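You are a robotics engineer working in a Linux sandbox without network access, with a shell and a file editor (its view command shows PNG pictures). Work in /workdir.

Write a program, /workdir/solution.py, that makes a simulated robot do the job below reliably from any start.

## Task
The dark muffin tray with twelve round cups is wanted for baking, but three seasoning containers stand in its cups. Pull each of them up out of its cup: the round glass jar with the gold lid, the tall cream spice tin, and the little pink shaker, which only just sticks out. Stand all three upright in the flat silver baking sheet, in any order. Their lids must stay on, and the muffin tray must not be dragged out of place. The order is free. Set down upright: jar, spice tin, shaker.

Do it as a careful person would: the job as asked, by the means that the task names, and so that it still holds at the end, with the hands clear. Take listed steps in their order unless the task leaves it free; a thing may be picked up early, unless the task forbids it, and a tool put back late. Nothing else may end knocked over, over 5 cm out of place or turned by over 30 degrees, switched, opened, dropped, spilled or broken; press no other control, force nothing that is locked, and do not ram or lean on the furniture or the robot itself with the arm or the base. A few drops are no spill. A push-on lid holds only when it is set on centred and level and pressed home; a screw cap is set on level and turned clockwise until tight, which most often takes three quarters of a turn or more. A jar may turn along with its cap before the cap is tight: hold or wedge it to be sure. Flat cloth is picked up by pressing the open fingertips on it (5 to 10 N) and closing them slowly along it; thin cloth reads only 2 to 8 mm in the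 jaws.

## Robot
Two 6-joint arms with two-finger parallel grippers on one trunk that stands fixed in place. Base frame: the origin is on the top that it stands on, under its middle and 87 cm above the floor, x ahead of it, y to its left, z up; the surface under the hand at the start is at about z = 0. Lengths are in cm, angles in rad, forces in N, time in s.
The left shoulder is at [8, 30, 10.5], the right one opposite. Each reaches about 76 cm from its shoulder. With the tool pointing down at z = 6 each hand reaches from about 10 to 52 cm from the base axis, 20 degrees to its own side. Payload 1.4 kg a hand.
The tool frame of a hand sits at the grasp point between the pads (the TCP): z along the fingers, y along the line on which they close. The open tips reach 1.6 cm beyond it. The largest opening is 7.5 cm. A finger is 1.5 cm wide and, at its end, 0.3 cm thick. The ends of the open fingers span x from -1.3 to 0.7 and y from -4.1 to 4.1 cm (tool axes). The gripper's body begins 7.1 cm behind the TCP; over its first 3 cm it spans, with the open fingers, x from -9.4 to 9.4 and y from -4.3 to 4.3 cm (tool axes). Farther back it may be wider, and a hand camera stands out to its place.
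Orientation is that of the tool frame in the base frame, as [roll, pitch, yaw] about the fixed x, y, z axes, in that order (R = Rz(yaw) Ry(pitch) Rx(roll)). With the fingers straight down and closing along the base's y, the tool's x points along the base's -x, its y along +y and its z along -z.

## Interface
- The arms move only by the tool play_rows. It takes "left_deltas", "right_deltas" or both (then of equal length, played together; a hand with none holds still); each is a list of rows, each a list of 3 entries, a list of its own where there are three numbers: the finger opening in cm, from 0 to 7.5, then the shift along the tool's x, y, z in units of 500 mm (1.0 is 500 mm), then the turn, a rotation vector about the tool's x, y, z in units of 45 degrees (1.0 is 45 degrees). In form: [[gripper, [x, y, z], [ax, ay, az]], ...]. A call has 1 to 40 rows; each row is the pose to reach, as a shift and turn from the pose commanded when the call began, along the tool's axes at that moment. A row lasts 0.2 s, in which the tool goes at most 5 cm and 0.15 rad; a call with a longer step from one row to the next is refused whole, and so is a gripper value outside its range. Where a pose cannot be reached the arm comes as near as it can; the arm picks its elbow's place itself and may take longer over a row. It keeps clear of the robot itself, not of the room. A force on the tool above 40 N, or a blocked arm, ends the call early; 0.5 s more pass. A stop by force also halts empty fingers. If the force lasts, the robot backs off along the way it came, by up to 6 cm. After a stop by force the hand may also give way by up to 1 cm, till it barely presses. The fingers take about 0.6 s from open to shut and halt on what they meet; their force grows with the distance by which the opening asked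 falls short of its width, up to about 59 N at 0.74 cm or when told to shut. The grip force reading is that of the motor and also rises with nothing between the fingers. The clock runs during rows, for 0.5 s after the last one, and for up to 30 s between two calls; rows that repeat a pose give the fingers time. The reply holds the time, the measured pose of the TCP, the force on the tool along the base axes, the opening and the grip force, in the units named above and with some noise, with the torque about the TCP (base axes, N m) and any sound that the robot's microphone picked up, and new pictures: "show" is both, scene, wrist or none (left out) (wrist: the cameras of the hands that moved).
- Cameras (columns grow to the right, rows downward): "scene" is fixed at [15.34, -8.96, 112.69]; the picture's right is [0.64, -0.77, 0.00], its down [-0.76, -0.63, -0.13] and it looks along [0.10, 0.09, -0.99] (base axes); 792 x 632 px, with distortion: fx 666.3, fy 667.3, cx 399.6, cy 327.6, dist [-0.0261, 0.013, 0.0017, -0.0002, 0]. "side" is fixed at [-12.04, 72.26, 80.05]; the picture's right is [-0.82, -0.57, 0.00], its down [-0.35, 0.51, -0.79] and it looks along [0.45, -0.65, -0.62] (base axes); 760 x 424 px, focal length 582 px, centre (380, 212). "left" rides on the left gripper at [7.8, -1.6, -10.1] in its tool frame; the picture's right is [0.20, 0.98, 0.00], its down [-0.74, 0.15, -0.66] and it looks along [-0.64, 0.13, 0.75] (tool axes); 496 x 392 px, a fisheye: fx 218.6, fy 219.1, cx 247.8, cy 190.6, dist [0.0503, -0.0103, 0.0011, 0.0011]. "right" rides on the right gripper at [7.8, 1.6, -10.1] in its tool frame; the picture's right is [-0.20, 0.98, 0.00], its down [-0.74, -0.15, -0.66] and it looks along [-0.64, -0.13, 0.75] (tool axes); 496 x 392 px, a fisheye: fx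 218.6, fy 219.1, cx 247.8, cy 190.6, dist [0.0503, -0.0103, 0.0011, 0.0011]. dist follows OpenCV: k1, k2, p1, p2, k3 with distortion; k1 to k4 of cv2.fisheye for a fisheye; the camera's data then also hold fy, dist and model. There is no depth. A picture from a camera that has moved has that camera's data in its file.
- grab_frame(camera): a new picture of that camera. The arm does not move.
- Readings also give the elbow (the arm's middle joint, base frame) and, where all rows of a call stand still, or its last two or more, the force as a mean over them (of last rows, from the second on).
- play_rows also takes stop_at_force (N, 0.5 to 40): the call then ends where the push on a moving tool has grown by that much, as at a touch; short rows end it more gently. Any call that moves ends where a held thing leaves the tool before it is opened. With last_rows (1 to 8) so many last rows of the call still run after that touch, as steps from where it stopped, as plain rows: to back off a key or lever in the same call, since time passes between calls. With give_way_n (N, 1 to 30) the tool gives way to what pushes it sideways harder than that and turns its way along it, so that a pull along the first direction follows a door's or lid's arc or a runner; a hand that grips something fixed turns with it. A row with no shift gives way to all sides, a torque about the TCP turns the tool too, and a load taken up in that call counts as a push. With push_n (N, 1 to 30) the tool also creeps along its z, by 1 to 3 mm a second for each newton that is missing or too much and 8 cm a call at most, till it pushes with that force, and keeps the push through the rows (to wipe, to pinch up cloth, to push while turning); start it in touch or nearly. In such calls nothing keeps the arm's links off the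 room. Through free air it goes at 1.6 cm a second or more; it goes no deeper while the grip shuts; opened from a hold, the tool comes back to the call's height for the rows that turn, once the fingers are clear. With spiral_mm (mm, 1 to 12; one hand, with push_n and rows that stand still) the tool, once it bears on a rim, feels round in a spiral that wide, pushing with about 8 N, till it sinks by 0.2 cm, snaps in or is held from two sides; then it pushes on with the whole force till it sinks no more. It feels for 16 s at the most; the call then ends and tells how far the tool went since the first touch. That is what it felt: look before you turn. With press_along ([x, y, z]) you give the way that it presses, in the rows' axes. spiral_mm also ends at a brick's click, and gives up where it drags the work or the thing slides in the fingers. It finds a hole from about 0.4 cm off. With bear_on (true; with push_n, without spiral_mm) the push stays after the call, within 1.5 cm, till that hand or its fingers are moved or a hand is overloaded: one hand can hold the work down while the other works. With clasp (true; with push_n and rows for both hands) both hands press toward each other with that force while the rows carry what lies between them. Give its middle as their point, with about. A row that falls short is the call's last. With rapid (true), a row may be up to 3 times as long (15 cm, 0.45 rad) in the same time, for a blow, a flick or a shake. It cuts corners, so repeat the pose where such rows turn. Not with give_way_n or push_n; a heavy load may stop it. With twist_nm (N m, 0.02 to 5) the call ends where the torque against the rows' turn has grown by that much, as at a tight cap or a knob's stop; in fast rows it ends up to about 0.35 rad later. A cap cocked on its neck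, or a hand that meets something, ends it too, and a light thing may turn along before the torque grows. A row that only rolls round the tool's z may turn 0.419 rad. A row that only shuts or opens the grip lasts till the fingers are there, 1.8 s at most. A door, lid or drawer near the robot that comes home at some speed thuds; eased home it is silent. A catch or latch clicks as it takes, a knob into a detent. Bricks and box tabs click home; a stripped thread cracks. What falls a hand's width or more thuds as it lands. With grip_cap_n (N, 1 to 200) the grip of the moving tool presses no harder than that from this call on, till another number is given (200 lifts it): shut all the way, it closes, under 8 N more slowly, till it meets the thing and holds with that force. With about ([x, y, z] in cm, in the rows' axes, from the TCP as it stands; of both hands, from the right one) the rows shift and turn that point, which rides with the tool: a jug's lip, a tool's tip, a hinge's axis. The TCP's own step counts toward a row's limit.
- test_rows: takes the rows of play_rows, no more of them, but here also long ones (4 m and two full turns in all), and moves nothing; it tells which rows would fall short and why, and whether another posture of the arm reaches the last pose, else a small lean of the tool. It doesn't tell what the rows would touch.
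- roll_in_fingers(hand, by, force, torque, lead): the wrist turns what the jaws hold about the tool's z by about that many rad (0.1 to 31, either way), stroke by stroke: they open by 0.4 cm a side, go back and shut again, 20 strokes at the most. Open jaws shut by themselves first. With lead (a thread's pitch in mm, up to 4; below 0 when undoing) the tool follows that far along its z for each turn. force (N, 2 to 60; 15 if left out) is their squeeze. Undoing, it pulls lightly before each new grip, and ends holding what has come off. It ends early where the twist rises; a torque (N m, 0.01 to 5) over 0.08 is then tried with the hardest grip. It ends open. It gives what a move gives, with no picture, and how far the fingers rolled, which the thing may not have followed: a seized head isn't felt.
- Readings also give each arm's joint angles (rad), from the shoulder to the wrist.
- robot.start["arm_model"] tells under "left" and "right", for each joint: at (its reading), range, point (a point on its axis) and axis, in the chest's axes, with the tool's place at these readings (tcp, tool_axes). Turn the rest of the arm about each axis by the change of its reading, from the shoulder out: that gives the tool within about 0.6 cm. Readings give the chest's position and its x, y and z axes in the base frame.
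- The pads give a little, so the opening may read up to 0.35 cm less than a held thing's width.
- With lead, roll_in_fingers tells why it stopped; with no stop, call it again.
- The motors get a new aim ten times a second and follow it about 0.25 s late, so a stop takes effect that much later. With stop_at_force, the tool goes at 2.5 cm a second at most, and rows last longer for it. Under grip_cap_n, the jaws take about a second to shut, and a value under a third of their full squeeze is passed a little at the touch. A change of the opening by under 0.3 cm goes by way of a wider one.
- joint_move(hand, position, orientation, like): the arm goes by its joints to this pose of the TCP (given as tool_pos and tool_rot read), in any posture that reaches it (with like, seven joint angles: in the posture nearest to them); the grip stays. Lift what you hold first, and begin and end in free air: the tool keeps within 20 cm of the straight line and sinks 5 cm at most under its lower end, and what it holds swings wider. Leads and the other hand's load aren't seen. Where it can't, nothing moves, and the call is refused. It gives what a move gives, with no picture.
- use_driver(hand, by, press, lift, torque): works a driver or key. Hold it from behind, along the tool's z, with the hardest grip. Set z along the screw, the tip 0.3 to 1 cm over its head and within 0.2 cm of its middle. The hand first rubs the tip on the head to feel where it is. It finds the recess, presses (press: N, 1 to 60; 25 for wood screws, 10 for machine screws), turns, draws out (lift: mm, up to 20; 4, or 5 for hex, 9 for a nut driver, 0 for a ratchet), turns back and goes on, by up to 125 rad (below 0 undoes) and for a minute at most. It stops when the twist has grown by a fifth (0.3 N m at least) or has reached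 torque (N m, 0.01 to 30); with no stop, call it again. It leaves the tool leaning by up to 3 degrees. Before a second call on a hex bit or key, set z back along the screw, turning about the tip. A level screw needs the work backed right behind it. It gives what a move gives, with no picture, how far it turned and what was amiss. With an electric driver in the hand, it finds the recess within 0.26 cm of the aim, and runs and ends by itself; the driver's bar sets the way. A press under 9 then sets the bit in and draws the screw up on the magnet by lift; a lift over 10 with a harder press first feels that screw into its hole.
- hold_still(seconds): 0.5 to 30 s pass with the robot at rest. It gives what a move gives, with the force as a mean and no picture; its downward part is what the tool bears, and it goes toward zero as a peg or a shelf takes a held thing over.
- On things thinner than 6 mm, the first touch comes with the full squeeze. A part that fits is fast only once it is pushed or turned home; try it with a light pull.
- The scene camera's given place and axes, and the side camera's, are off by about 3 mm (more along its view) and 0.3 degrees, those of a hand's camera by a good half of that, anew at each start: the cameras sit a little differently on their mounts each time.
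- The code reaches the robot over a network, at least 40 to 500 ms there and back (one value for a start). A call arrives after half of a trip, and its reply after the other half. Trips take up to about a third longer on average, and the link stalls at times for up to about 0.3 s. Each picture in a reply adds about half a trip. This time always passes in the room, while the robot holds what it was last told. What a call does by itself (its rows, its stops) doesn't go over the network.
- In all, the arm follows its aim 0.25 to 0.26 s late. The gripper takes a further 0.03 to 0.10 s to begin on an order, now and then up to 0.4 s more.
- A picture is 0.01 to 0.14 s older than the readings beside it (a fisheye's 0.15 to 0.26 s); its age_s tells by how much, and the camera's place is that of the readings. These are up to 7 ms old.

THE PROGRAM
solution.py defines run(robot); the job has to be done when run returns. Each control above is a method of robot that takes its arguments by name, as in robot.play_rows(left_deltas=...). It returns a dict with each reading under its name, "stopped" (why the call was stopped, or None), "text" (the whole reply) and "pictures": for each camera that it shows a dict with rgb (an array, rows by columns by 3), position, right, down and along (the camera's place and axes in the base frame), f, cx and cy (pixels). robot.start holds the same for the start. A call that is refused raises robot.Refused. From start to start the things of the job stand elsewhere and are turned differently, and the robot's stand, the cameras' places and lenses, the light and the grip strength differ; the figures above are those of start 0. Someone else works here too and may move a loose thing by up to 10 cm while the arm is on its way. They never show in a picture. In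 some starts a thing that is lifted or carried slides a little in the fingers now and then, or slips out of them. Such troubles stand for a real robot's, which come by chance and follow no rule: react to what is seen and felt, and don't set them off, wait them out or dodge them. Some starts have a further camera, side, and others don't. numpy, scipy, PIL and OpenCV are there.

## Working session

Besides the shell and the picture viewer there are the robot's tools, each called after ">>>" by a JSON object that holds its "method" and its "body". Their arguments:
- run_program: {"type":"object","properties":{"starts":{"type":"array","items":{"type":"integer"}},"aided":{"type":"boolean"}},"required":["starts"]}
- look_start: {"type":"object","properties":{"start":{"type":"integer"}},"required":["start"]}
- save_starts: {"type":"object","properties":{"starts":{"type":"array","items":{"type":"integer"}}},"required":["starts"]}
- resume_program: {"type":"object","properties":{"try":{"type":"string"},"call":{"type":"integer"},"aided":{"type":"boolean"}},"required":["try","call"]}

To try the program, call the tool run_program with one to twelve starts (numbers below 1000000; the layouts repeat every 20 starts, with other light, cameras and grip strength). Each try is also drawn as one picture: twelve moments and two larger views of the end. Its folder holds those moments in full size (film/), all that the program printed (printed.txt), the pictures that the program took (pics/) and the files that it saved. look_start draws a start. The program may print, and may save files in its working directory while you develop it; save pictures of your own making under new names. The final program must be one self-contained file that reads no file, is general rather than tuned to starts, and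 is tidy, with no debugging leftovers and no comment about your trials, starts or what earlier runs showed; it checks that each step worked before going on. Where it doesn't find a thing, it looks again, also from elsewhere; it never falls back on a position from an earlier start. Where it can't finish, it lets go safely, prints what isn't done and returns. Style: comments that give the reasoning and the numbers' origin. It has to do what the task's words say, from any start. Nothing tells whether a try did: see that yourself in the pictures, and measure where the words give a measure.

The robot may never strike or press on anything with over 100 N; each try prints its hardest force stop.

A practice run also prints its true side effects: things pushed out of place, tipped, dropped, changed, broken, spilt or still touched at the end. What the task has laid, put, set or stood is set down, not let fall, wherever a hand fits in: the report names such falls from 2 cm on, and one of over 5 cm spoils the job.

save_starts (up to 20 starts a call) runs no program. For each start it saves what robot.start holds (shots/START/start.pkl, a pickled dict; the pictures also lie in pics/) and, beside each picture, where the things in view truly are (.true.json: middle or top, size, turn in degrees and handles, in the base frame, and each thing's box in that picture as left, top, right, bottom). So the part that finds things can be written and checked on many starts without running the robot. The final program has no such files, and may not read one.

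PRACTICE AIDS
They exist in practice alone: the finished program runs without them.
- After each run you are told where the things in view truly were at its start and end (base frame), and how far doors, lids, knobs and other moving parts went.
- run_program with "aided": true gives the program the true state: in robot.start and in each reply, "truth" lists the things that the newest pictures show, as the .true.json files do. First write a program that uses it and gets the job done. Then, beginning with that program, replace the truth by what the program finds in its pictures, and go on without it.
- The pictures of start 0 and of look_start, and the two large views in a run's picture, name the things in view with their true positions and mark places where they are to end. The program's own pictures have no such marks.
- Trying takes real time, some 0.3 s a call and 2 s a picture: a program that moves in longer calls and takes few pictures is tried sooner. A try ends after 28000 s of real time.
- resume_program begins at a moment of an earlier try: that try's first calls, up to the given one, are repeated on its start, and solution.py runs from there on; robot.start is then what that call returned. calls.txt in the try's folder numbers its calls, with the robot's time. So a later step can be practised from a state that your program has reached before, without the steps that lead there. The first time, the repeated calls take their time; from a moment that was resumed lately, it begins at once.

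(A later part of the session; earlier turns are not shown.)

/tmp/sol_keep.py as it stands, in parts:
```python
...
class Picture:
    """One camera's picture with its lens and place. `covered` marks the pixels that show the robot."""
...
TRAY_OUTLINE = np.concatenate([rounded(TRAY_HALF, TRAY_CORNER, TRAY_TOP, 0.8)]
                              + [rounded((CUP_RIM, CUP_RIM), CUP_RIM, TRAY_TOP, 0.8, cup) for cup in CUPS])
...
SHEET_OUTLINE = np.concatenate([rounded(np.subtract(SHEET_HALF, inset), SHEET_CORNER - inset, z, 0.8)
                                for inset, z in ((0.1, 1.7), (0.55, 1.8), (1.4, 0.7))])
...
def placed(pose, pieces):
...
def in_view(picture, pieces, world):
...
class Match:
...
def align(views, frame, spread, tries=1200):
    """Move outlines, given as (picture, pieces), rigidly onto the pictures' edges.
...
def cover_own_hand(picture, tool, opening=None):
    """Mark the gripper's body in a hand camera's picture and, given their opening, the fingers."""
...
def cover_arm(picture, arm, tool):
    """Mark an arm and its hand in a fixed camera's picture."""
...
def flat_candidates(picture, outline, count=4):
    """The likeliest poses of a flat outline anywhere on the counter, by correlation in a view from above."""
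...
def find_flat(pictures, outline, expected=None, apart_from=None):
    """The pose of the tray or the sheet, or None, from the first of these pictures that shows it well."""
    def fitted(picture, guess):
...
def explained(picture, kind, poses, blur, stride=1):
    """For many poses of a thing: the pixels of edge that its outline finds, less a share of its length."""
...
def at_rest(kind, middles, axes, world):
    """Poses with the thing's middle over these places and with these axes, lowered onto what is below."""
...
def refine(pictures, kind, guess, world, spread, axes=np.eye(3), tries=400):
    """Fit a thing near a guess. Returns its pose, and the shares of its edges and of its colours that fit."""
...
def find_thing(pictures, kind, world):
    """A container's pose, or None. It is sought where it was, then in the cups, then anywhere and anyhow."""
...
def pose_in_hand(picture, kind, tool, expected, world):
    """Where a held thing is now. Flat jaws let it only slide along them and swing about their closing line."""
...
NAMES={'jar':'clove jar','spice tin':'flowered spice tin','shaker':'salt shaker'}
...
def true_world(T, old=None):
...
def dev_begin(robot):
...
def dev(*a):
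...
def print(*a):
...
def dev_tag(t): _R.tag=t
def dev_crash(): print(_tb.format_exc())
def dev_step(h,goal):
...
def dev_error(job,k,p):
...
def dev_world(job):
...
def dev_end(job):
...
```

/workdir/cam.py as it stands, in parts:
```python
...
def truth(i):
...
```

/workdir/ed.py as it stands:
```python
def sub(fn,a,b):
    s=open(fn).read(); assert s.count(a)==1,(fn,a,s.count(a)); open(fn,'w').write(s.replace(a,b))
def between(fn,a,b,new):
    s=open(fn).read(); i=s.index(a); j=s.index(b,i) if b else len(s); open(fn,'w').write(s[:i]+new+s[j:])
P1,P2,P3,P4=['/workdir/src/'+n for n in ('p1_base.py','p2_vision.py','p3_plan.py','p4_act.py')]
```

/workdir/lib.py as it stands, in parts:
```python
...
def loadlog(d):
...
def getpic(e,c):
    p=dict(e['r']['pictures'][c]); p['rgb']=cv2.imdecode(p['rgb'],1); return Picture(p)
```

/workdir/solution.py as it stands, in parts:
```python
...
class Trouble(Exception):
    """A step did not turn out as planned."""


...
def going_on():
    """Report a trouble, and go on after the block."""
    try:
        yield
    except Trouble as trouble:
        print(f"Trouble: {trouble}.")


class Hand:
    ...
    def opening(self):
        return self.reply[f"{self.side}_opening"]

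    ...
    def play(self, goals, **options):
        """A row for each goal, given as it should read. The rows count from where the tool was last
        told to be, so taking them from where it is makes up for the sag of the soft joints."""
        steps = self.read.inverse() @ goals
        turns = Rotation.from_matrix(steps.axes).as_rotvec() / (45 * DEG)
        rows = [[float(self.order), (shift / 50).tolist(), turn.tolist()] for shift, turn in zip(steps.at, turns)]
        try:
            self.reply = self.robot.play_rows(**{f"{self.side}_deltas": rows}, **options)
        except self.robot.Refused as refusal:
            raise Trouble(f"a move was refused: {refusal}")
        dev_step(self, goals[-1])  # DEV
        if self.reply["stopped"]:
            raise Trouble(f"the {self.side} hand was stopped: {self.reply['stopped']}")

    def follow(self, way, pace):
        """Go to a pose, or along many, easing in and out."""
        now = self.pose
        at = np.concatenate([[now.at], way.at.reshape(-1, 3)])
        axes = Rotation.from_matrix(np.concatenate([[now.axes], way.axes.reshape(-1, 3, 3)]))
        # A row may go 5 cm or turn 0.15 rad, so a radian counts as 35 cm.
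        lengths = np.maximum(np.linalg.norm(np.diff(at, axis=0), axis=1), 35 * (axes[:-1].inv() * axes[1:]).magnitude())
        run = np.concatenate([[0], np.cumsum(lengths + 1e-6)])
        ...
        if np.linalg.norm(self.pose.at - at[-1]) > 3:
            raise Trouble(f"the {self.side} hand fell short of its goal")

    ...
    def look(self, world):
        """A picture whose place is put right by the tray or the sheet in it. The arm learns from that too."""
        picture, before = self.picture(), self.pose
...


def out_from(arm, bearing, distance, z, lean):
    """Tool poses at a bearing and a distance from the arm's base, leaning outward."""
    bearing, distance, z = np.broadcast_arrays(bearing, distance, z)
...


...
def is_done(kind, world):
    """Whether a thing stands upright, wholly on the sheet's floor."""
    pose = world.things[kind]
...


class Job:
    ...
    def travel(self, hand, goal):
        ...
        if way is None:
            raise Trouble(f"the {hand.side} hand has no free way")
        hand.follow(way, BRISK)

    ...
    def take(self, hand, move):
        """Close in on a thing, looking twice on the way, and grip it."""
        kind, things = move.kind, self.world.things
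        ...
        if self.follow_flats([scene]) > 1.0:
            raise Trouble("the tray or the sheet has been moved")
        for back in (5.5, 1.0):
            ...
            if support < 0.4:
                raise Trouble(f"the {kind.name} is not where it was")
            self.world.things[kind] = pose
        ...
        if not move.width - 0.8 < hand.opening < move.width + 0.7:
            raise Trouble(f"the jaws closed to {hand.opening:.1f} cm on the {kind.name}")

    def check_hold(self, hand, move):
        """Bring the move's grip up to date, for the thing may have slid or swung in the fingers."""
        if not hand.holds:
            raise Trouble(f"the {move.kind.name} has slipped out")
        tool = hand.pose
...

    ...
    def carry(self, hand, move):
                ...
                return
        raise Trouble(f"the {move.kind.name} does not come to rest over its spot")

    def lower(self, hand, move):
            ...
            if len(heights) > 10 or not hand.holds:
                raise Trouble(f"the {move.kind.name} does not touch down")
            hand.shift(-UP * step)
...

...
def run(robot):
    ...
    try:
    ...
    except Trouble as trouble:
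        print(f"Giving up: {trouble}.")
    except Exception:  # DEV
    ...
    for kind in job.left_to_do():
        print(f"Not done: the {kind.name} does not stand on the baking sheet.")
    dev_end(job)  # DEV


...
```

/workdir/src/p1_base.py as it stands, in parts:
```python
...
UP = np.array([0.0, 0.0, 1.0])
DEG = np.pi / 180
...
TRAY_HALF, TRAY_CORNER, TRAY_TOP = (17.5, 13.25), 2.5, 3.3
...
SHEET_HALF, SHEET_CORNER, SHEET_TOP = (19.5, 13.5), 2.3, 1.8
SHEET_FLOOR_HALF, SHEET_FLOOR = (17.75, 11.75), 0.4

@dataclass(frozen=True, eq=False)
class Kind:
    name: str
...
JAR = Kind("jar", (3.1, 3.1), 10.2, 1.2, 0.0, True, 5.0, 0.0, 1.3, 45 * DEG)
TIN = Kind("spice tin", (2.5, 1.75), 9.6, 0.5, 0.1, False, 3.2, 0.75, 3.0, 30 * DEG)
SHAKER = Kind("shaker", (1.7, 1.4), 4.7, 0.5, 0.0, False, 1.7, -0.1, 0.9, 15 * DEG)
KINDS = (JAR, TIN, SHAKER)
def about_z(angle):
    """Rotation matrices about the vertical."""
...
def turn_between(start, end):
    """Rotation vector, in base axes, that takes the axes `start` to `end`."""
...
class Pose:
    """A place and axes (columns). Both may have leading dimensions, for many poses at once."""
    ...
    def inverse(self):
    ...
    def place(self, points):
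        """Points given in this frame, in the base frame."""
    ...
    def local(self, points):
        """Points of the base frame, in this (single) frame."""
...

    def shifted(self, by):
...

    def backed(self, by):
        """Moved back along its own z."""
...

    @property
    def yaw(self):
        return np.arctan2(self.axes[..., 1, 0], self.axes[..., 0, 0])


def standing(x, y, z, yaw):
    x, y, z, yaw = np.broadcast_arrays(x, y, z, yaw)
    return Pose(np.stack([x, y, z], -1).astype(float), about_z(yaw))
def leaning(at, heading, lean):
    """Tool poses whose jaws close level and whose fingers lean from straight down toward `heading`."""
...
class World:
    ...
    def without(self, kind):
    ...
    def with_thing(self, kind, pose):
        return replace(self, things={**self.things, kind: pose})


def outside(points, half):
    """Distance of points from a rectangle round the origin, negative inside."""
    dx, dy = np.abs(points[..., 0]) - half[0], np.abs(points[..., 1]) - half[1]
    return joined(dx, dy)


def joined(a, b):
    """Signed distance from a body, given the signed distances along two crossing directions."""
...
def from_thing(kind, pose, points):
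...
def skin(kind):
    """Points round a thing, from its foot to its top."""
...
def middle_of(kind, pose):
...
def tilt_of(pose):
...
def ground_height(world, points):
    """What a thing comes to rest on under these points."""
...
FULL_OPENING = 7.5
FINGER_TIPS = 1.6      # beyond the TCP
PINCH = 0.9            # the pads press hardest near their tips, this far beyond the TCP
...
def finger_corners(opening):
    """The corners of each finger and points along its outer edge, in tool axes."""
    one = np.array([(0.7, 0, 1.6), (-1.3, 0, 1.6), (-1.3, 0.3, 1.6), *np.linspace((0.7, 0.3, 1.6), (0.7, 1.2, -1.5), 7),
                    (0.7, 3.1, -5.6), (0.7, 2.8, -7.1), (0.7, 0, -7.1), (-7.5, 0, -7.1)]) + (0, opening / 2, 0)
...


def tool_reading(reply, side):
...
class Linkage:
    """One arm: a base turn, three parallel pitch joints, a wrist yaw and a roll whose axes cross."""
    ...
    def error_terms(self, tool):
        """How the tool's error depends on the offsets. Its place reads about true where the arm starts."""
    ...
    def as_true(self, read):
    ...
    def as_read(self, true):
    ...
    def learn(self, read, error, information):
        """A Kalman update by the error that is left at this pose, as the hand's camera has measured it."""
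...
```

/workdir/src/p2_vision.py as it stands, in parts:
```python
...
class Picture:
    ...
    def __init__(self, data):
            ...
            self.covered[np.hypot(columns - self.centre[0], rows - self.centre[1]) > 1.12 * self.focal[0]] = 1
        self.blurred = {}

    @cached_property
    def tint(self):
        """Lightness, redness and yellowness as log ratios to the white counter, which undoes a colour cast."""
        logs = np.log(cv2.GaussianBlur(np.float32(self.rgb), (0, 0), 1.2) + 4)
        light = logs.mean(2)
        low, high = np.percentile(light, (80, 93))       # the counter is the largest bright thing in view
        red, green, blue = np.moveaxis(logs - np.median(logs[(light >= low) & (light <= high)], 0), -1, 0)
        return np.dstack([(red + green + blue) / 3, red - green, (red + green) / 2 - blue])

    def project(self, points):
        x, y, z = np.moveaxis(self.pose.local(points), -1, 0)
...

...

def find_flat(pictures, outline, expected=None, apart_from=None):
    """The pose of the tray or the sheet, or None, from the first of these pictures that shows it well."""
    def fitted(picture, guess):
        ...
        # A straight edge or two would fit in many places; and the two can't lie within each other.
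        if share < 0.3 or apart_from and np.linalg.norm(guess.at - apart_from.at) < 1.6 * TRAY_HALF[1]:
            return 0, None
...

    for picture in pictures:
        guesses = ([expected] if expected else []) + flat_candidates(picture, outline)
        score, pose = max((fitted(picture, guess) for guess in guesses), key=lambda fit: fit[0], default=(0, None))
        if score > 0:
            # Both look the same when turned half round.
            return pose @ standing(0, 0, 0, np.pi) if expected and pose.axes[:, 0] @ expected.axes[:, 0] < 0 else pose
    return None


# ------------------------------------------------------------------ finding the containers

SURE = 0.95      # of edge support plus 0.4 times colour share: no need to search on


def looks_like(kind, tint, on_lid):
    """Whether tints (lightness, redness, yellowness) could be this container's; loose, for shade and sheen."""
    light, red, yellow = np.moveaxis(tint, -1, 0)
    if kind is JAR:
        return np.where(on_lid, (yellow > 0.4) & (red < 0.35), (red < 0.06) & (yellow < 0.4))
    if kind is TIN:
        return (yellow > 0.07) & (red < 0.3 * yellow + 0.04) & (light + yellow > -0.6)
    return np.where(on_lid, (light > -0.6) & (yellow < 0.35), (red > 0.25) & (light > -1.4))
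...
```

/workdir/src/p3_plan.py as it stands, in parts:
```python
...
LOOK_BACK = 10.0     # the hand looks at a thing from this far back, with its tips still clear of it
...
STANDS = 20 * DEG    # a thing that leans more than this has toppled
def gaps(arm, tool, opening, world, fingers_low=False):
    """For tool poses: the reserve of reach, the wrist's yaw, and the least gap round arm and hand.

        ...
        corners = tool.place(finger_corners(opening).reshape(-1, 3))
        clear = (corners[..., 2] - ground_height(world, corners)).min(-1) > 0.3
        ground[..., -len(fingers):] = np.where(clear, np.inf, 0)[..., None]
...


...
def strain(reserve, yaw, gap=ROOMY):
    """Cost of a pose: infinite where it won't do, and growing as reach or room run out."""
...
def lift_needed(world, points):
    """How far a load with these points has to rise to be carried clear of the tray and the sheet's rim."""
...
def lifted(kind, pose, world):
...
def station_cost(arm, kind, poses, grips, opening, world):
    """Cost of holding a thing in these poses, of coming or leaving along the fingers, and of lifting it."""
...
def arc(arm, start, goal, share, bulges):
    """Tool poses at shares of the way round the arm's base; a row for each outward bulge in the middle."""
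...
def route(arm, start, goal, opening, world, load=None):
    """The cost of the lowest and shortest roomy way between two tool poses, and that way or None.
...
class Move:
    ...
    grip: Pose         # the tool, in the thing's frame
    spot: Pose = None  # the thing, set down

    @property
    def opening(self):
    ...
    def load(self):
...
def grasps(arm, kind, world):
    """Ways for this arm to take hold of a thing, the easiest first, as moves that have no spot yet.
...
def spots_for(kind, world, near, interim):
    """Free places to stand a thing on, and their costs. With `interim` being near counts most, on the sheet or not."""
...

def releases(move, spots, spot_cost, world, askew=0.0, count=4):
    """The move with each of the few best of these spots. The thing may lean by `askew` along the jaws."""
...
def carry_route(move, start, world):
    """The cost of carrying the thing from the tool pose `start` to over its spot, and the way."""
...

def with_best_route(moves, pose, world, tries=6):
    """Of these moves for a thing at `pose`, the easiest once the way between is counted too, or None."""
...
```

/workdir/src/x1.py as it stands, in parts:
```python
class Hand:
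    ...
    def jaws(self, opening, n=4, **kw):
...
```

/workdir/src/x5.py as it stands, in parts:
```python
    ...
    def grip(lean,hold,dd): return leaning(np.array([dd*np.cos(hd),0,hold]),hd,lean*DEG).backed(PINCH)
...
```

```bash
cd /workdir && python3 - <<'E'
from ed import *
sub(P1,'(0.7, 1.2, -1.5), 7),','(0.7, 1.2, -1.5), 12),')
sub(P3,'''ground_height(world, corners)).min(-1) > 0.3''','''ground_height(world, corners)).min(-1) > 0.35''')
between(P3,'def with_best_route',None,'''def with_routes(moves, pose, world, tries=6):
    """The first few of these moves, for a thing at `pose`, that have a way between; the easiest first."""
    found = []
    for move in sorted(moves, key=lambda move: move.cost):
        cost = carry_route(move, lifted(move.kind, pose, world) @ move.grip, world)[0]
        cost += move.cost - 0.1 * np.linalg.norm(move.spot.at - pose.at)      # the distance was in it already
        if np.isfinite(cost):
            found.append(replace(move, cost=cost))
        if len(found) == tries:
            break
    return sorted(found, key=lambda move: move.cost)


def moves_for(arms, kind, world, interim=False):
    """Ways for one arm to stand a thing on the sheet, or with `interim` near it, each on another spot."""
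    pose, others, moves, distinct = world.things[kind], world.without(kind), [], []
    spots = spots_for(kind, others, world.sheet.at if interim else pose.at, interim)
    for grasp in sorted((grasp for arm in arms for grasp in grasps(arm, kind, world)), key=lambda move: move.cost):
        if len(moves) < 16:
            moves += releases(grasp, *spots, others)
    for move in with_routes(moves, pose, others):
        if all(np.linalg.norm(move.spot.at - better.spot.at) > 5 for better in distinct):
            distinct.append(move)
    return distinct


def plan(arms, kinds, world, choices=3):
    """Moves for these things, in the order that gets most of them done, and that most easily.

    A few spots are weighed for the first, as the one that is easiest for it may be in the way of the rest.
    """
    options = [[]]
    for kind in kinds:
        rest = [k for k in kinds if k is not kind]
        for move in moves_for(arms, kind, world)[:choices]:
            # Fingers in the shaker's cup may nudge the tray, on which the tin stands none too firmly.
            move.cost += 4 * (kind is SHAKER and TIN in rest)
            options.append([move] + plan(arms, rest, world.with_thing(kind, move.spot), 1))
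    return min(options, key=lambda moves: (-len(moves), sum(m.cost for m in moves)))
''')
sub(P3,'askew=0.0, count=4):','askew=0.0, count=4):')
E
nproc; cat > t_plan.py <<'E'
from lib import *
from multiprocessing import Pool
def one(i):
    s=load(i); w=true_world(truth(i)); arms=[Linkage(h,s) for h in ('left','right')]
    o=[]; left=list(KINDS); ts=[]
    while left:
        t=time.process_time(); P=plan(arms,left,w); ts.append(time.process_time()-t)
        if not P: o.append('NONE'); break
        m=P[0]; k=m.kind; g=w.things[k]@m.grip; z=g.axes[:,2]; a=lifted(k,w.things[k],w)@m.grip
        c,r=carry_route(m,a,w.without(k)); gp=gaps(m.arm,r,m.width,w.without(k))[2].min(); g0=gaps(m.arm,g,m.opening,w.without(k),True)
        o.append('%s %s c%.0f/%.0f ln%.0f z%.1f w%.1f h%.0f L%.0f g%.1f/%.1f'%(k.name[:3],m.arm.side[0],m.cost,c,np.arccos(-z[2])/DEG,m.grip.backed(0 if k.is_round else -PINCH).at[2],m.width,(r@m.grip.inverse()).at[:,2].max(),np.linalg.norm(np.diff(r.at,axis=0),axis=1).sum(),g0[2],gp))
        w=w.with_thing(k,m.spot); left.remove(k)
    return '%d %.0fs '%(i,ts[0])+' | '.join(o)
with Pool(4) as p: print('\n'.join(p.map(one,range(20))))
E
OMP_NUM_THREADS=1 OPENBLAS_NUM_THREADS=1 python3 t_plan.py
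```

```text
2
0 18s jar l c11/11 ln44 z5.0 w6.2 h8 L66 g5.4/6.1 | spi r c7/5 ln40 z3.2 w3.5 h6 L51 g4.8/5.1 | sha l c5/3 ln15 z1.7 w2.8 h6 L26 g5.9/3.6
1 15s spi l c13/6 ln50 z3.2 w3.5 h6 L62 g2.4/4.3 | jar l c7/5 ln44 z5.0 w6.2 h6 L43 g5.4/4.5 | sha l c4/3 ln15 z1.7 w2.8 h6 L33 g5.9/3.8
2 10s spi l c4/4 ln30 z3.2 w3.5 h6 L40 g7.2/5.3 | jar l c7/3 ln48 z5.0 w6.2 h6 L32 g4.3/4.1 | sha l c7/2 ln20 z1.7 w2.8 h6 L18 g5.0/3.8
3 13s spi l c7/5 ln35 z3.2 w3.5 h6 L54 g4.9/4.3 | jar l c7/5 ln39 z5.0 w6.2 h6 L46 g3.9/3.9 | sha l c10/5 ln10 z1.7 w2.8 h6 L45 g6.8/3.7
4 12s jar r c5/5 ln37 z5.0 w6.2 h6 L39 g7.8/3.7 | spi r c9/5 ln30 z3.2 w3.5 h6 L46 g7.0/5.3 | sha l c11/6 ln15 z1.7 w2.8 h6 L44 g5.9/2.9
5 11s sha r c11/3 ln15 z1.7 w2.8 h6 L25 g2.6/3.7 | jar l c5/5 ln44 z5.0 w6.2 h6 L50 g5.1/5.5 | spi r c6/4 ln30 z3.2 w3.5 h6 L44 g7.0/5.3
6 16s jar l c5/4 ln43 z5.0 w6.2 h6 L38 g5.2/5.4 | spi r c9/5 ln35 z3.2 w3.5 h6 L50 g5.9/5.4 | sha l c8/2 ln20 z1.7 w2.8 h6 L22 g5.0/3.8
7 14s jar l c12/11 ln44 z5.0 w6.2 h8 L51 g5.1/6.6 | spi r c11/4 ln35 z3.2 w3.5 h6 L41 g5.9/5.4 | sha l c5/3 ln20 z1.7 w2.8 h6 L34 g5.0/3.8
8 17s jar l c5/4 ln43 z5.0 w6.2 h6 L45 g5.2/4.3 | sha l c8/4 ln15 z1.7 w2.8 h6 L36 g5.9/3.8 | spi r c10/4 ln40 z3.2 w3.5 h6 L43 g4.8/5.4
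9 15s jar r c6/5 ln42 z5.0 w6.2 h6 L47 g3.3/6.0 | spi l c9/5 ln40 z3.2 w3.5 h6 L46 g5.8/5.4 | sha r c9/3 ln15 z1.7 w2.8 h6 L28 g5.9/3.8
10 12s spi l c6/5 ln30 z3.2 w3.5 h6 L50 g5.0/4.3 | jar l c9/6 ln32 z5.0 w6.2 h6 L64 g5.3/4.3 | sha l c5/2 ln15 z1.7 w2.8 h6 L18 g5.9/3.8
11 11s sha r c8/3 ln15 z1.7 w2.8 h6 L25 g2.6/3.7 | jar l c5/4 ln44 z5.0 w6.2 h6 L38 g5.7/4.4 | spi r c12/12 ln30 z3.2 w3.5 h8 L57 g7.0/5.3
12 13s jar r c3/3 ln42 z5.0 w6.2 h6 L33 g7.8/6.5 | spi r c8/4 ln40 z3.2 w3.5 h6 L42 g4.8/4.5 | sha r c6/2 ln20 z1.7 w2.8 h6 L17 g5.0/3.8
13 10s spi r c5/4 ln20 z3.2 w3.5 h6 L37 g2.7/3.6 | sha r c6/2 ln10 z1.7 w2.8 h6 L17 g3.2/3.8 | jar l c6/5 ln50 z5.0 w6.2 h6 L45 g3.6/4.3
14 16s jar l c11/11 ln39 z5.0 w6.2 h8 L50 g5.5/6.5 | spi r c9/4 ln45 z3.2 w3.5 h6 L40 g3.6/3.9 | sha l c6/4 ln15 z1.7 w2.8 h6 L37 g5.9/3.8
15 10s sha r c8/3 ln15 z1.7 w2.8 h6 L31 g2.6/3.7 | jar l c5/5 ln39 z5.0 w6.2 h6 L45 g4.7/5.3 | spi r c8/4 ln30 z3.2 w3.5 h6 L39 g7.0/5.3
16 13s jar r c4/4 ln37 z5.0 w6.2 h6 L37 g7.8/6.3 | spi r c9/4 ln30 z3.2 w3.5 h6 L39 g7.0/5.3 | sha l c7/3 ln15 z1.7 w2.8 h6 L24 g5.9/3.8
17 7s spi l c12/10 ln25 z3.2 w3.5 h8 L40 g5.1/4.6 | jar r c7/5 ln46 z5.0 w6.2 h6 L53 g3.2/3.8 | sha r c7/6 ln20 z1.7 w2.8 h6 L30 g5.0/2.8
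18 14s jar r c4/4 ln42 z5.0 w6.2 h6 L38 g7.8/6.6 | spi r c13/5 ln25 z3.2 w3.5 h6 L43 g8.0/4.7 | sha l c5/3 ln15 z1.7 w2.8 h6 L33 g5.9/3.8
19 10s spi r c6/5 ln20 z3.2 w3.5 h6 L46 g2.7/3.7 | jar l c10/6 ln39 z5.0 w6.2 h6 L55 g5.8/5.0 | sha r c9/2 ln20 z1.7 w2.8 h6 L22 g5.0/3.7
```

```bash
cd /workdir && cp src/p4_act.py /tmp/p4_old.py && cat > src/p4_act.py <<'E'
# ------------------------------------------------------------------ moving a hand

GRIP = 60.0          # glass, tin and hard plastic bear the full squeeze; a cap makes the jaws close slowly
BRISK, STEADY, GENTLE = 3.5, 2.5, 1.0      # cm a row: empty in the open, carrying, and close to things
FEELER = 0.4         # a step when feeling for a surface; friction would swallow a shorter one


class Trouble(Exception):
    """A step did not turn out as planned."""


@contextmanager
def going_on():
    """Report a trouble, and go on after the block."""
    try:
        yield
    except Trouble as trouble:
        print(f"Trouble: {trouble}.")


class Hand:
    def __init__(self, robot, side):
        self.robot, self.side, self.reply = robot, side, robot.start
        self.arm = Linkage(side, robot.start)
        self.order = FULL_OPENING      # what the jaws are told
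        self.parked = self.heard_pop = False

    @property
    def read(self):
        return tool_reading(self.reply, self.side)

    @property
    def pose(self):
        return self.arm.as_true(self.read)

    @property
    def opening(self):
        return self.reply[f"{self.side}_opening"]

    @property
    def borne(self):
        """The upward force on the tool."""
        return self.reply[f"{self.side}_contact_force"][2]

    def holds(self):
        """Whether there is something between the jaws. A grip that has gone slack is shut again first."""
        if self.order == 0 and self.reply[f"{self.side}_gripper_force"] < GRIP / 3:
            self.set_jaws(0)
        return self.order == 0 and self.opening > 1.5

    def play(self, goals, **options):
        """A row for each goal, given as it should read. The rows count from where the tool was last
        told to be, so taking them from where it is makes up for the sag of the soft joints."""
        steps = self.read.inverse() @ goals
        turns = Rotation.from_matrix(steps.axes).as_rotvec() / (45 * DEG)
        rows = [[float(self.order), (shift / 50).tolist(), turn.tolist()] for shift, turn in zip(steps.at, turns)]
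        try:
            self.reply = self.robot.play_rows(**{f"{self.side}_deltas": rows}, **options)
        except self.robot.Refused as refusal:
            raise Trouble(f"a move was refused: {refusal}")
        dev_step(self, goals[-1])  # DEV
        self.parked, heard = False, str(self.reply.get("heard"))
        if "pop" in heard or "snap" in heard:       # a lid pops as it comes loose, and snaps as it goes home
            self.heard_pop = heard.rfind("pop") > heard.rfind("snap")
        if self.reply["stopped"]:
            raise Trouble(f"the {self.side} hand was stopped: {self.reply['stopped']}")

    def follow(self, way, pace):
        """Go to a pose, or along many, easing in and out."""
        now = self.pose
        at = np.concatenate([[now.at], way.at.reshape(-1, 3)])
        axes = Rotation.from_matrix(np.concatenate([[now.axes], way.axes.reshape(-1, 3, 3)]))
        # A row may go 5 cm or turn 0.15 rad, so a radian counts as 35 cm.
        lengths = np.maximum(np.linalg.norm(np.diff(at, axis=0), axis=1), 35 * (axes[:-1].inv() * axes[1:]).magnitude())
        run = np.concatenate([[0], np.cumsum(lengths + 1e-6)])
        share = np.linspace(0, 1, int(1.4 * run[-1] / pace) + 3)[1:]
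        marks = np.minimum(share - 0.4 * np.sin(2 * np.pi * share) / (2 * np.pi), 1) * run[-1]
        goals = self.arm.as_read(Pose(np.stack([np.interp(marks, run, at[:, k]) for k in range(3)], -1),
                                      Slerp(run, axes)(marks).as_matrix()))
        while len(goals.at):
            self.play(goals[:40])
            # A row that is out of reach ends the call, but those after it may well be in reach again.
            nearest = np.linalg.norm(goals.at[:40] - self.read.at, axis=1).argmin()
            goals = goals[nearest + 1 if "out of reach" in self.reply["text"] else 40:]
        if np.linalg.norm(self.pose.at - at[-1]) > 3:
            raise Trouble(f"the {self.side} hand fell short of its goal")

    def step_down(self):
        """One feeling step, with a row of rest after it. Tells how far the tool sank."""
        before = self.read
        self.play(before[None][[0, 0, 0]].shifted(np.outer((0.5, 1, 1), -UP * FEELER)))
        return before.at[2] - self.read.at[2]

    def feel_down(self, depth):
        """Step down, by `depth` at most, till the tool or its load bears on something. Tells whether it does.

        Where the arm is stiff a touch shows as force, and where it is soft as a step that comes short.
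        A millimetre short counts as a newton; friction alone brings the two to less than 3.
        """
        forces = [self.borne]
        for _ in range(round(depth / FEELER)):
            short = FEELER - self.step_down()
            if self.borne - np.median(forces) + 10 * short > 4:
                return True
            forces.append(self.borne)
        return False

    def set_jaws(self, opening):
        self.order = opening
        self.play(self.read[None][[0] * 6], grip_cap_n=GRIP)

    def picture(self, mask_fingers=True):
        picture = Picture(self.robot.grab_frame(camera=self.side)["pictures"][self.side])
        cover_own_hand(picture, self.read, self.opening if mask_fingers else None)
        picture.pose = self.pose @ self.read.inverse() @ picture.pose
        return picture

    def look(self, world):
        """A picture whose place is put right by the tray or the sheet in it. The arm learns from that too."""
        picture, before = self.picture(), self.pose
        terms = self.arm.error_terms(self.read)
        spread = np.sqrt(np.diag(terms @ self.arm.doubt @ terms.T)) + (0.2, 0.2, 0.2, 0.01, 0.01, 0.01)
        match = match_flats(picture, world, before.at, spread)
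        if match:
            true = match.motion.inverse() @ before
            error = np.append(true.at - before.at, turn_between(before.axes, true.axes))
            dev('look', '%.2f' % match.support, np.round(error[:3], 2), np.round(error[3:] / DEG, 1))  # DEV
            self.arm.learn(self.read, error, match.information)
            picture.pose = self.pose @ before.inverse() @ picture.pose
        else:  # DEV
            dev('look FAILED')  # DEV
        return picture


def out_from(arm, bearing, distance, z, lean):
    """Tool poses at a bearing and a distance from the arm's base, leaning outward."""
    bearing, distance, z = np.broadcast_arrays(bearing, distance, z)
    return leaning(np.append(arm.base, 0) + distance[..., None] * about_z(bearing)[..., 0] + z[..., None] * UP, bearing, lean)


def legs(way, longest):
    """A way cut into pieces of about the same length."""
    run = np.cumsum(np.linalg.norm(np.diff(way.at, axis=0, prepend=way.at[:1]), axis=1))
    piece = np.floor(run / (run[-1] + 1e-6) * np.ceil(run[-1] / longest))
    return [way[piece == number] for number in np.unique(piece)]


# ------------------------------------------------------------------ the job

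HIGH = 23.0          # a hand up here is well clear of the tallest container, which ends at 13.2
ATTEMPTS = 5         # at each thing
# A thing that has slid down in the fingers would drag, so the hand looks at it after this much of the way.
# The heavy jar slides farthest.
LEG = {JAR: 10.0, TIN: 25.0, SHAKER: 25.0}


def is_done(kind, world):
    """Whether a thing stands upright, wholly on the sheet's floor."""
    pose = world.things[kind]
    return tilt_of(pose) < 8 * DEG and outside(world.sheet.local(pose.place(skin(kind)[:8])), SHEET_FLOOR_HALF).max() < 0.3


class Job:
    def __init__(self, robot):
        self.robot = robot
        self.hands = {side: Hand(robot, side) for side in ("left", "right")}
        self.world = World(NOWHERE, NOWHERE)
        self.unseen, self.loose_lids = set(KINDS), set()
        self.first_scene = None

    # -------------------------------------------------------------- moving an empty hand

    def travel(self, hand, goal):
        """Go to a pose by a free way. While something is unaccounted for, only up high is sure to be free."""
        arm = hand.arm
        way = None if self.unseen and goal.at[2] == HIGH else route(arm, hand.pose, goal, FULL_OPENING, self.world)[1]
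        if way is None and goal.at[2] == HIGH:
            raised = out_from(arm, arm.bearing(hand.pose.at), min(arm.distance(hand.pose.at), 45), HIGH, 40 * DEG)
            way = arc(arm, raised, goal, np.linspace(0, 1, 20), [0])[0]
        if way is None:
            raise Trouble(f"the {hand.side} hand has no free way")
        hand.follow(way, BRISK)

    def park(self, but=None):
        """Swing the arms out to their sides, out of each other's way and of the scene camera's."""
        for hand in self.hands.values():
            if hand is not but and not hand.parked:
                self.travel(hand, out_from(hand.arm, hand.arm.sign * 80 * DEG, 28.0, HIGH, 40 * DEG))
                hand.parked = True

    def overlook(self, hand, place):
        """Look down on a place with a hand's camera, which sees best some 15 cm beyond the hand."""
        arm = hand.arm
        self.park(but=hand)
        distance, lean = (grid.ravel() for grid in np.meshgrid(np.arange(20, 47, 2), np.arange(15, 46, 5) * DEG))
        poses = out_from(arm, np.clip(arm.bearing(place), -60 * DEG, 60 * DEG), distance, HIGH, lean)
        reserve, yaw, gap = gaps(arm, poses, FULL_OPENING, self.world)
        cost = strain(reserve - 2, yaw, gap - 2) + 0.1 * np.abs(arm.distance(place) - 15 - distance) + 5 * lean
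        if np.isfinite(cost).any():
            self.travel(hand, poses[cost.argmin()])
        return hand.look(self.world)

    # -------------------------------------------------------------- looking

    def fixed_picture(self, camera="scene"):
        picture = Picture(self.robot.grab_frame(camera=camera)["pictures"][camera])
        for hand in self.hands.values():
            cover_arm(picture, hand.arm, hand.pose)
        return picture

    def viewpoints(self):
        """Pictures of the counter from one place after another. The scene camera's sets the measure."""
        self.park()
        scene = self.fixed_picture()
        scene.earlier, self.first_scene = self.first_scene, self.first_scene or scene
        yield scene
        if "side" in self.robot.start["pictures"]:
            side = self.fixed_picture("side")
            match = match_flats(side, self.world, self.world.tray.at, (0.6, 0.6, 0.4, 0.006, 0.006, 0.006))
            side.pose = match.motion.inverse() @ side.pose if match else side.pose
            yield side
        for hand in self.hands.values():
            for y in (0, 25, 50):
                yield self.overlook(hand, np.array([35.0, hand.arm.sign * y, 0]))
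                if y == 0:
                    yield self.fixed_picture()      # the arm is no longer over what it may have hidden

    def follow_flats(self, pictures):
        """Find the tray and the sheet anew. Tells whether both were seen, and whether either has moved."""
        old = self.world
        tray = find_flat(pictures, TRAY_OUTLINE, old.tray)
        sheet = find_flat(pictures, SHEET_OUTLINE, old.sheet, tray or old.tray)
        self.world = old.with_flats(tray or old.tray, sheet or old.sheet)
        moved = not (close_to(old.tray, self.world.tray, 0.8, 2 * DEG) and close_to(old.sheet, self.world.sheet, 0.8, 2 * DEG))
        return bool(tray and sheet), moved

    def survey(self):
        """Find everything, from as many places as that takes."""
        pictures, flats_seen, missing = [], False, list(KINDS)
        for picture in self.viewpoints():
            pictures.append(picture)
            waiting, flats_seen = not flats_seen, flats_seen or self.follow_flats(pictures)[0]
            for view in () if not flats_seen else pictures if waiting else [picture]:
                for kind in list(missing):
                    pose = find_thing(view, kind, self.world)
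                    if pose:
                        self.world.things[kind] = pose
                        missing.remove(kind)
            self.unseen = set(missing)
            dev_world(self)  # DEV
            if not missing:
                return
        if not flats_seen:
            raise Trouble("the muffin tray or the baking sheet is nowhere to be seen")

    # -------------------------------------------------------------- taking

    def take(self, hand, move):
        """Close in on a thing, looking twice on the way, and grip it."""
        kind = move.kind
        self.park(but=hand)
        hand.order = move.opening
        dev_tag('pre')  # DEV
        self.travel(hand, (self.world.things[kind] @ move.grip).backed(LOOK_BACK))
        scene = self.fixed_picture()
        if self.follow_flats([scene])[1]:
            raise Trouble("the tray or the sheet has been moved")
        for back in (5.5, 1.0):
            picture, guess = hand.look(self.world), self.world.things[kind]
            spread = (0.3, 0.3, 0.1, 0.03, 0.03, 0.06) if tilt_of(guess) < STANDS else (0.4, 0.4, 0.3, 0.06, 0.06, 0.06)
            pose, support, _ = refine([scene, picture], kind, guess, self.world, spread)
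            dev('thing', '%.2f' % support, '%d' % explained(picture, kind, pose[None], 0.8)[0], dev_error(self, kind, pose))  # DEV
            if support < 0.45:
                raise Trouble(f"the {kind.name} is not where it was")
            self.world.things[kind] = pose
            dev_tag('mid' if back > 2 else 'in')  # DEV
            hand.follow((pose @ move.grip).backed(back), 1.5 if back > 2 else GENTLE)
        hand.follow(pose @ move.grip, GENTLE / 2)
        dev_tag('grip')  # DEV
        hand.set_jaws(0)
        # The pads give, so the opening reads up to 0.35 cm less than the width.
        if not (hand.holds() and move.width - 0.8 < hand.opening < move.width + 0.7):
            raise Trouble(f"the jaws closed to {hand.opening:.1f} cm on the {kind.name}")

    def check_hold(self, hand, move):
        """Bring the move's grip up to date, for the thing may have slid or swung in the fingers."""
        if not hand.holds():
            raise Trouble(f"the {move.kind.name} has slipped out")
        tool = hand.pose
        pose = pose_in_hand(hand.picture(mask_fingers=False), move.kind, tool, tool @ move.grip.inverse(), self.world)
        self.world.things[move.kind], move.grip = pose, pose.inverse() @ tool
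        dev('held', np.round(move.grip.at, 1), 'tilt %d' % (tilt_of(pose) / DEG), dev_error(self, move.kind, pose))  # DEV

    # -------------------------------------------------------------- carrying and setting down

    def way_to_spot(self, hand, move):
        """The way to over the move's spot. It gets another if that no longer suits the grip or the sheet."""
        others, pose = self.world.without(move.kind), hand.pose @ move.grip.inverse()
        if move.spot and np.isfinite(station_cost(hand.arm, move.kind, move.spot, move.grip, move.parting, others)):
            way = carry_route(move, hand.pose, others)[1]
            if way:
                return way
        spots = spots_for(move.kind, others, pose.at, move.interim)
        # Where the arm can't hold it quite upright, a little lean will do: it rocks back onto its foot.
        for share in (0, -0.4, 0.4, -0.7, 0.7):
            for found in with_routes(releases(replace(move, cost=0), *spots, others, share * move.safe_lean), pose, others):
                move.spot, way = found.spot, carry_route(found, hand.pose, others)[1]
                dev('new spot', np.round(move.spot.at, 1), share)  # DEV
                if way:
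                    return way
        raise Trouble(f"there is no way to stand the {move.kind.name} down")

    def keeps_its_place(self, hand, move, way, pace):
        """Take the held thing along a way, leg by leg, for as long as it stays put in the fingers."""
        kind, grip = move.kind, move.grip
        for leg in legs(way, LEG[kind]):
            hand.follow(leg, pace)
            self.check_hold(hand, move)
            if not move.interim and move.grip.backed(-PINCH).at[2] > kind.height - kind.lid - 0.9:
                raise Trouble(f"the {kind.name} has slid down almost to its lid")
            if not close_to(grip, move.grip, 0.8, 7 * DEG):
                return False
        return True

    def carry(self, hand, move):
        """Lift the held thing straight up, take it to just over its spot, and see that the sheet is still there."""
        for _ in range(6):
            dev_tag('lift')  # DEV
            rise = lift_needed(self.world, hand.pose.place(move.load))
            if rise > 0.7 and not self.keeps_its_place(hand, move, hand.pose.shifted(UP * rise)[None], GENTLE):
                continue
            dev_tag('carry')  # DEV
            if self.keeps_its_place(hand, move, self.way_to_spot(hand, move), STEADY):
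                if not self.follow_flats([self.fixed_picture()])[1]:
                    return
                move.spot = None
        raise Trouble(f"the {move.kind.name} does not come to rest over its spot")

    def lower(self, hand, move):
        """Lower the held thing onto its spot. The hand keeps its attitude, which is known to be in reach."""
        dev_tag('down')  # DEV
        pose = hand.pose @ move.grip.inverse()
        # The hand's height and the thing's place in it are each known to about 0.6 cm.
        hand.follow(hand.pose.shifted(middle_of(move.kind, move.spot).at + UP * 1.6 - middle_of(move.kind, pose).at), GENTLE)
        if not hand.feel_down(4.8):
            raise Trouble(f"the {move.kind.name} does not touch down")

    def stand(self, hand, move):
        """Bring the held thing to its spot, and let go once it is sure to stay upright."""
        for _ in range(3):
            self.carry(hand, move)
            self.lower(hand, move)
            self.check_hold(hand, move)
            pose, ground = self.world.things[move.kind], move.spot.at[2]
            if tilt_of(pose) < move.safe_lean and pose.place(skin(move.kind))[:, 2].min() < ground + 1.3:
                self.world.things[move.kind] = standing(*pose.at[:2], ground, pose.yaw)
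                hand.set_jaws(move.parting)
                return
        raise Trouble(f"the {move.kind.name} keeps coming down askew")

    def stand_nearby(self, hand, move):
        move.spot, move.interim = None, True
        self.check_hold(hand, move)
        self.stand(hand, move)

    def lay_down(self, hand, move):
        """The last resort: lower the thing as it is onto whatever is below, so that it does not fall."""
        pose = hand.pose @ move.grip.inverse()
        move.spot = at_rest(move.kind, middle_of(move.kind, pose).at[None], pose.axes[None], self.world)[0]
        self.world.things[move.kind] = move.spot
        self.lower(hand, move)

    def press_lid(self, hand, kind):
        """Press a lid that has popped home again, with the shut fingertips."""
        dev_tag('press')  # DEV
        pose = self.world.things[kind]
        tips = leaning(pose.at + UP * (kind.height + 3), hand.arm.bearing(pose.at), np.arange(15, 61, 5) * DEG)
        tools = tips.backed(FINGER_TIPS)
        cost = strain(*gaps(hand.arm, tools, FULL_OPENING, self.world)) + 0.5 * np.arange(len(tools.at))
        if tilt_of(pose) > STANDS or not np.isfinite(cost).any():
            raise Trouble(f"the lid of the {kind.name} can't be pressed")
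        hand.order, above = FULL_OPENING, tools[cost.argmin()]
        self.travel(hand, above)
        hand.set_jaws(0)
        hand.feel_down(3.6)
        for _ in range(4):       # it goes home at about 12 N
            if hand.heard_pop and hand.borne < 16:
                hand.step_down()
        hand.follow(above, GENTLE)
        hand.set_jaws(FULL_OPENING)

    # -------------------------------------------------------------- all of it

    def transfer(self, move):
        """One attempt at one thing. Whatever comes of it, the hand ends empty and clear of it."""
        hand, kind = self.hands[move.arm.side], move.kind
        dev('==', kind.name, hand.side, 'lean %d' % (np.arccos(-(self.world.things[kind] @ move.grip).axes[2, 2]) / DEG), 'w', move.width, 'interim' * move.interim)  # DEV
        hand.heard_pop = kind in self.loose_lids
        with going_on():
            self.take(hand, move)
            for set_down in (self.stand, self.stand_nearby, self.lay_down):
                with going_on():
                    if hand.holds():
                        set_down(hand, move)
        with going_on():
            dev_tag('back')  # DEV
            close_by = hand.order == 0 or from_thing(kind, self.world.things[kind], hand.pose.at) < 4
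            if hand.order == 0:
                hand.set_jaws(move.opening)
            if close_by:
                hand.follow(hand.pose.backed(LOOK_BACK), 1.5)
            if hand.heard_pop:
                self.press_lid(hand, kind)
        self.loose_lids = self.loose_lids | {kind} if hand.heard_pop else self.loose_lids - {kind}

    def next_move(self, kinds):
        """The first move of the best plan. A thing that no arm can take all the way goes part of it."""
        arms = [hand.arm for hand in self.hands.values()]
        moves = plan(arms, kinds, self.world)
        moves = moves or [move for kind in kinds for move in moves_for(arms, kind, self.world, interim=True)]
        return moves[0] if moves else None

    def left_to_do(self):
        return [kind for kind in KINDS if kind in self.unseen or not is_done(kind, self.world)]

    def work(self):
        dev_tag('survey')  # DEV
        self.survey()
        # A hand is up to 2 cm and 6 degrees from where it reads. A look at the tray tells by how much.
        for hand in self.hands.values():
            dev_tag('over')  # DEV
            with going_on():
                self.overlook(hand, self.world.tray.at)
        attempts = dict.fromkeys(KINDS, 0)
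        while move := self.next_move([k for k in self.left_to_do() if k not in self.unseen and attempts[k] < ATTEMPTS]):
            attempts[move.kind] += 1
            self.transfer(move)
            dev_tag('survey')  # DEV
            with going_on():
                self.park()
            self.survey()
        self.park()


def run(robot):
    robot = dev_begin(robot)  # DEV
    job = Job(robot)
    try:
        job.work()
    except Trouble as trouble:
        print(f"Giving up: {trouble}.")
    except Exception:  # DEV
        dev_crash()  # DEV
    for kind in job.left_to_do():
        print(f"Not done: the {kind.name} " + ("is not to be found." if kind in job.unseen else "does not stand on the baking sheet."))
    for kind in job.loose_lids:
        print(f"Not done: the lid of the {kind.name} has come loose.")
    dev_end(job)  # DEV
E
python3 - <<'E'
from ed import *
sub(P1,'''@dataclass
class World:''','''NOWHERE = standing(-1000, 0, 0, 0)       # for what has not been seen yet


def close_to(pose, other, distance, angle):
    return np.linalg.norm(pose.at - other.at) < distance and np.linalg.norm(turn_between(pose.axes, other.axes)) < angle


@dataclass
class World:''')
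sub(P1,'''        return replace(self, things={**self.things, kind: pose})
''','''        return replace(self, things={**self.things, kind: pose})

    def with_flats(self, tray, sheet):
        """The tray and the sheet in new places. What stands on them goes along."""
        things = dict(self.things)
        for before, now, half in ((self.tray, tray, TRAY_HALF), (self.sheet, sheet, SHEET_HALF)):
            things.update({kind: now @ before.inverse() @ pose for kind, pose in self.things.items()
                           if outside(before.local(pose.at), half) < 0})
        return World(tray, sheet, things)
''')
sub(P3,'''    spot: Pose = None  # the thing, set down
''','''    spot: Pose = None  # the thing, set down
    interim: bool = False      # whether the spot may be off the sheet
''')
sub(P3,'''    @property
    def load(self):''','''    @property
    def safe_lean(self):
        """It would topple once its middle passes over its foot's edge; two thirds of that lean are safe."""
        return 2 / 3 * np.arctan2(sum(self.kind.half) - self.width / 2, self.kind.height / 2)

    @property
    def load(self):''')
sub(P3,"moves += releases(grasp, *spots, others)","moves += releases(replace(grasp, interim=interim), *spots, others)")
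sub(P2,'def find_flat(pictures, outline, expected=None, apart_from=None):','def find_flat(pictures, outline, expected, apart_from=NOWHERE):')
sub(P2,'share < 0.3 or apart_from and np','share < 0.3 or np')
sub(P2,'''        guesses = ([expected] if expected else []) + flat_candidates(picture, outline)
        score, pose = max((fitted(picture, guess) for guess in guesses), key=lambda fit: fit[0], default=(0, None))
''','''        guesses = [expected] + flat_candidates(picture, outline)
        score, pose = max((fitted(picture, guess) for guess in guesses), key=lambda fit: fit[0])
''')
sub(P2,'if expected and pose.axes','if pose.axes')
sub(P2,'''    return None


# ------------------------------------------------------------------ finding the containers''','''    return None


def match_flats(picture, world, pivot, spread):
    """How the tray, or else the sheet, would have to move about a pivot to lie as a picture shows it; or None."""
    # The tray's sharp cups tell far more than the sheet's rolled rim.
    for pose, outline, trust in ((world.tray, TRAY_OUTLINE, 1.0), (world.sheet, SHEET_OUTLINE, 0.02)):
        pieces = in_view(picture, placed(pose, outline), world)
        match = align([(picture, pieces)], Pose(pivot, np.eye(3)), spread)
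        if len(pieces) > 80 and match.support > 0.58:
            return replace(match, information=trust * match.information)
    return None


# ------------------------------------------------------------------ finding the containers''')
sub(P2,'''        self.blurred = {}

    @cached_property
    def tint''','''        self.blurred = {}
        self.earlier = None       # a picture from the same place, if there is one

    @cached_property
    def tint''')
sub(P2,'''    def project(self, points):''','''    @cached_property
    def changed(self):
        """From 0 to 1, how surely a pixel differs from the earlier picture. Shadows count for little."""
        difference = np.linalg.norm((self.tint - self.earlier.tint) * np.float32((0.5, 2, 1.5)), axis=2)
        return np.clip((difference - 2 * np.median(difference)) / 0.06, 0, 1)

    def project(self, points):''')
E
cat > t_ch.py <<'E'
from lib import *
cases=[]
for d in ('004_start4','007_start2','007_start4','007_start19','010_start2','011_start4'):
    L=loadlog('runs/'+d); idx=[i for i,e in enumerate(L) if e['name']=='grab_frame' and e['kw']['camera']=='scene']
    print(d,[(i,L[i]['tag'],int(L[i]['T'][NAMES['spice tin']]['tilt']),int(L[i]['T'][NAMES['jar']]['tilt'])) for i in idx if L[i]['tag'] not in ('X','pre','carry') and NAMES['jar'] in L[i]['T'] and NAMES['spice tin'] in L[i]['T']][:12])
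E
python3 t_ch.py
```

```text
004_start4 [(3, 'survey', 0, 3), (34, 'survey', 0, 0), (55, 'survey', 76, 0), (86, 'survey', 76, 0)]
007_start2 [(3, 'survey', 0, 3), (28, 'survey', 0, 3), (57, 'survey', 0, 3), (90, 'survey', 0, 90), (124, 'survey', 0, 0)]
007_start4 [(3, 'survey', 0, 3), (31, 'survey', 0, 3), (55, 'survey', 0, 0), (97, 'survey', 67, 0)]
007_start19 [(3, 'survey', 0, 3), (27, 'survey', 0, 3), (55, 'survey', 0, 3), (80, 'survey', 0, 0), (110, 'survey', 18, 0), (115, 'survey', 18, 0), (122, 'survey', 18, 0), (129, 'survey', 18, 0), (134, 'survey', 18, 0), (143, 'survey', 18, 0)]
010_start2 [(3, '', 0, 3)]
011_start4 [(3, '', 0, 3), (4, '', 0, 3), (22, 'back', 89, 3), (24, 'back', 89, 3), (176, 'back', 89, 0), (178, 'back', 89, 0), (346, 'back', 89, 0)]
```

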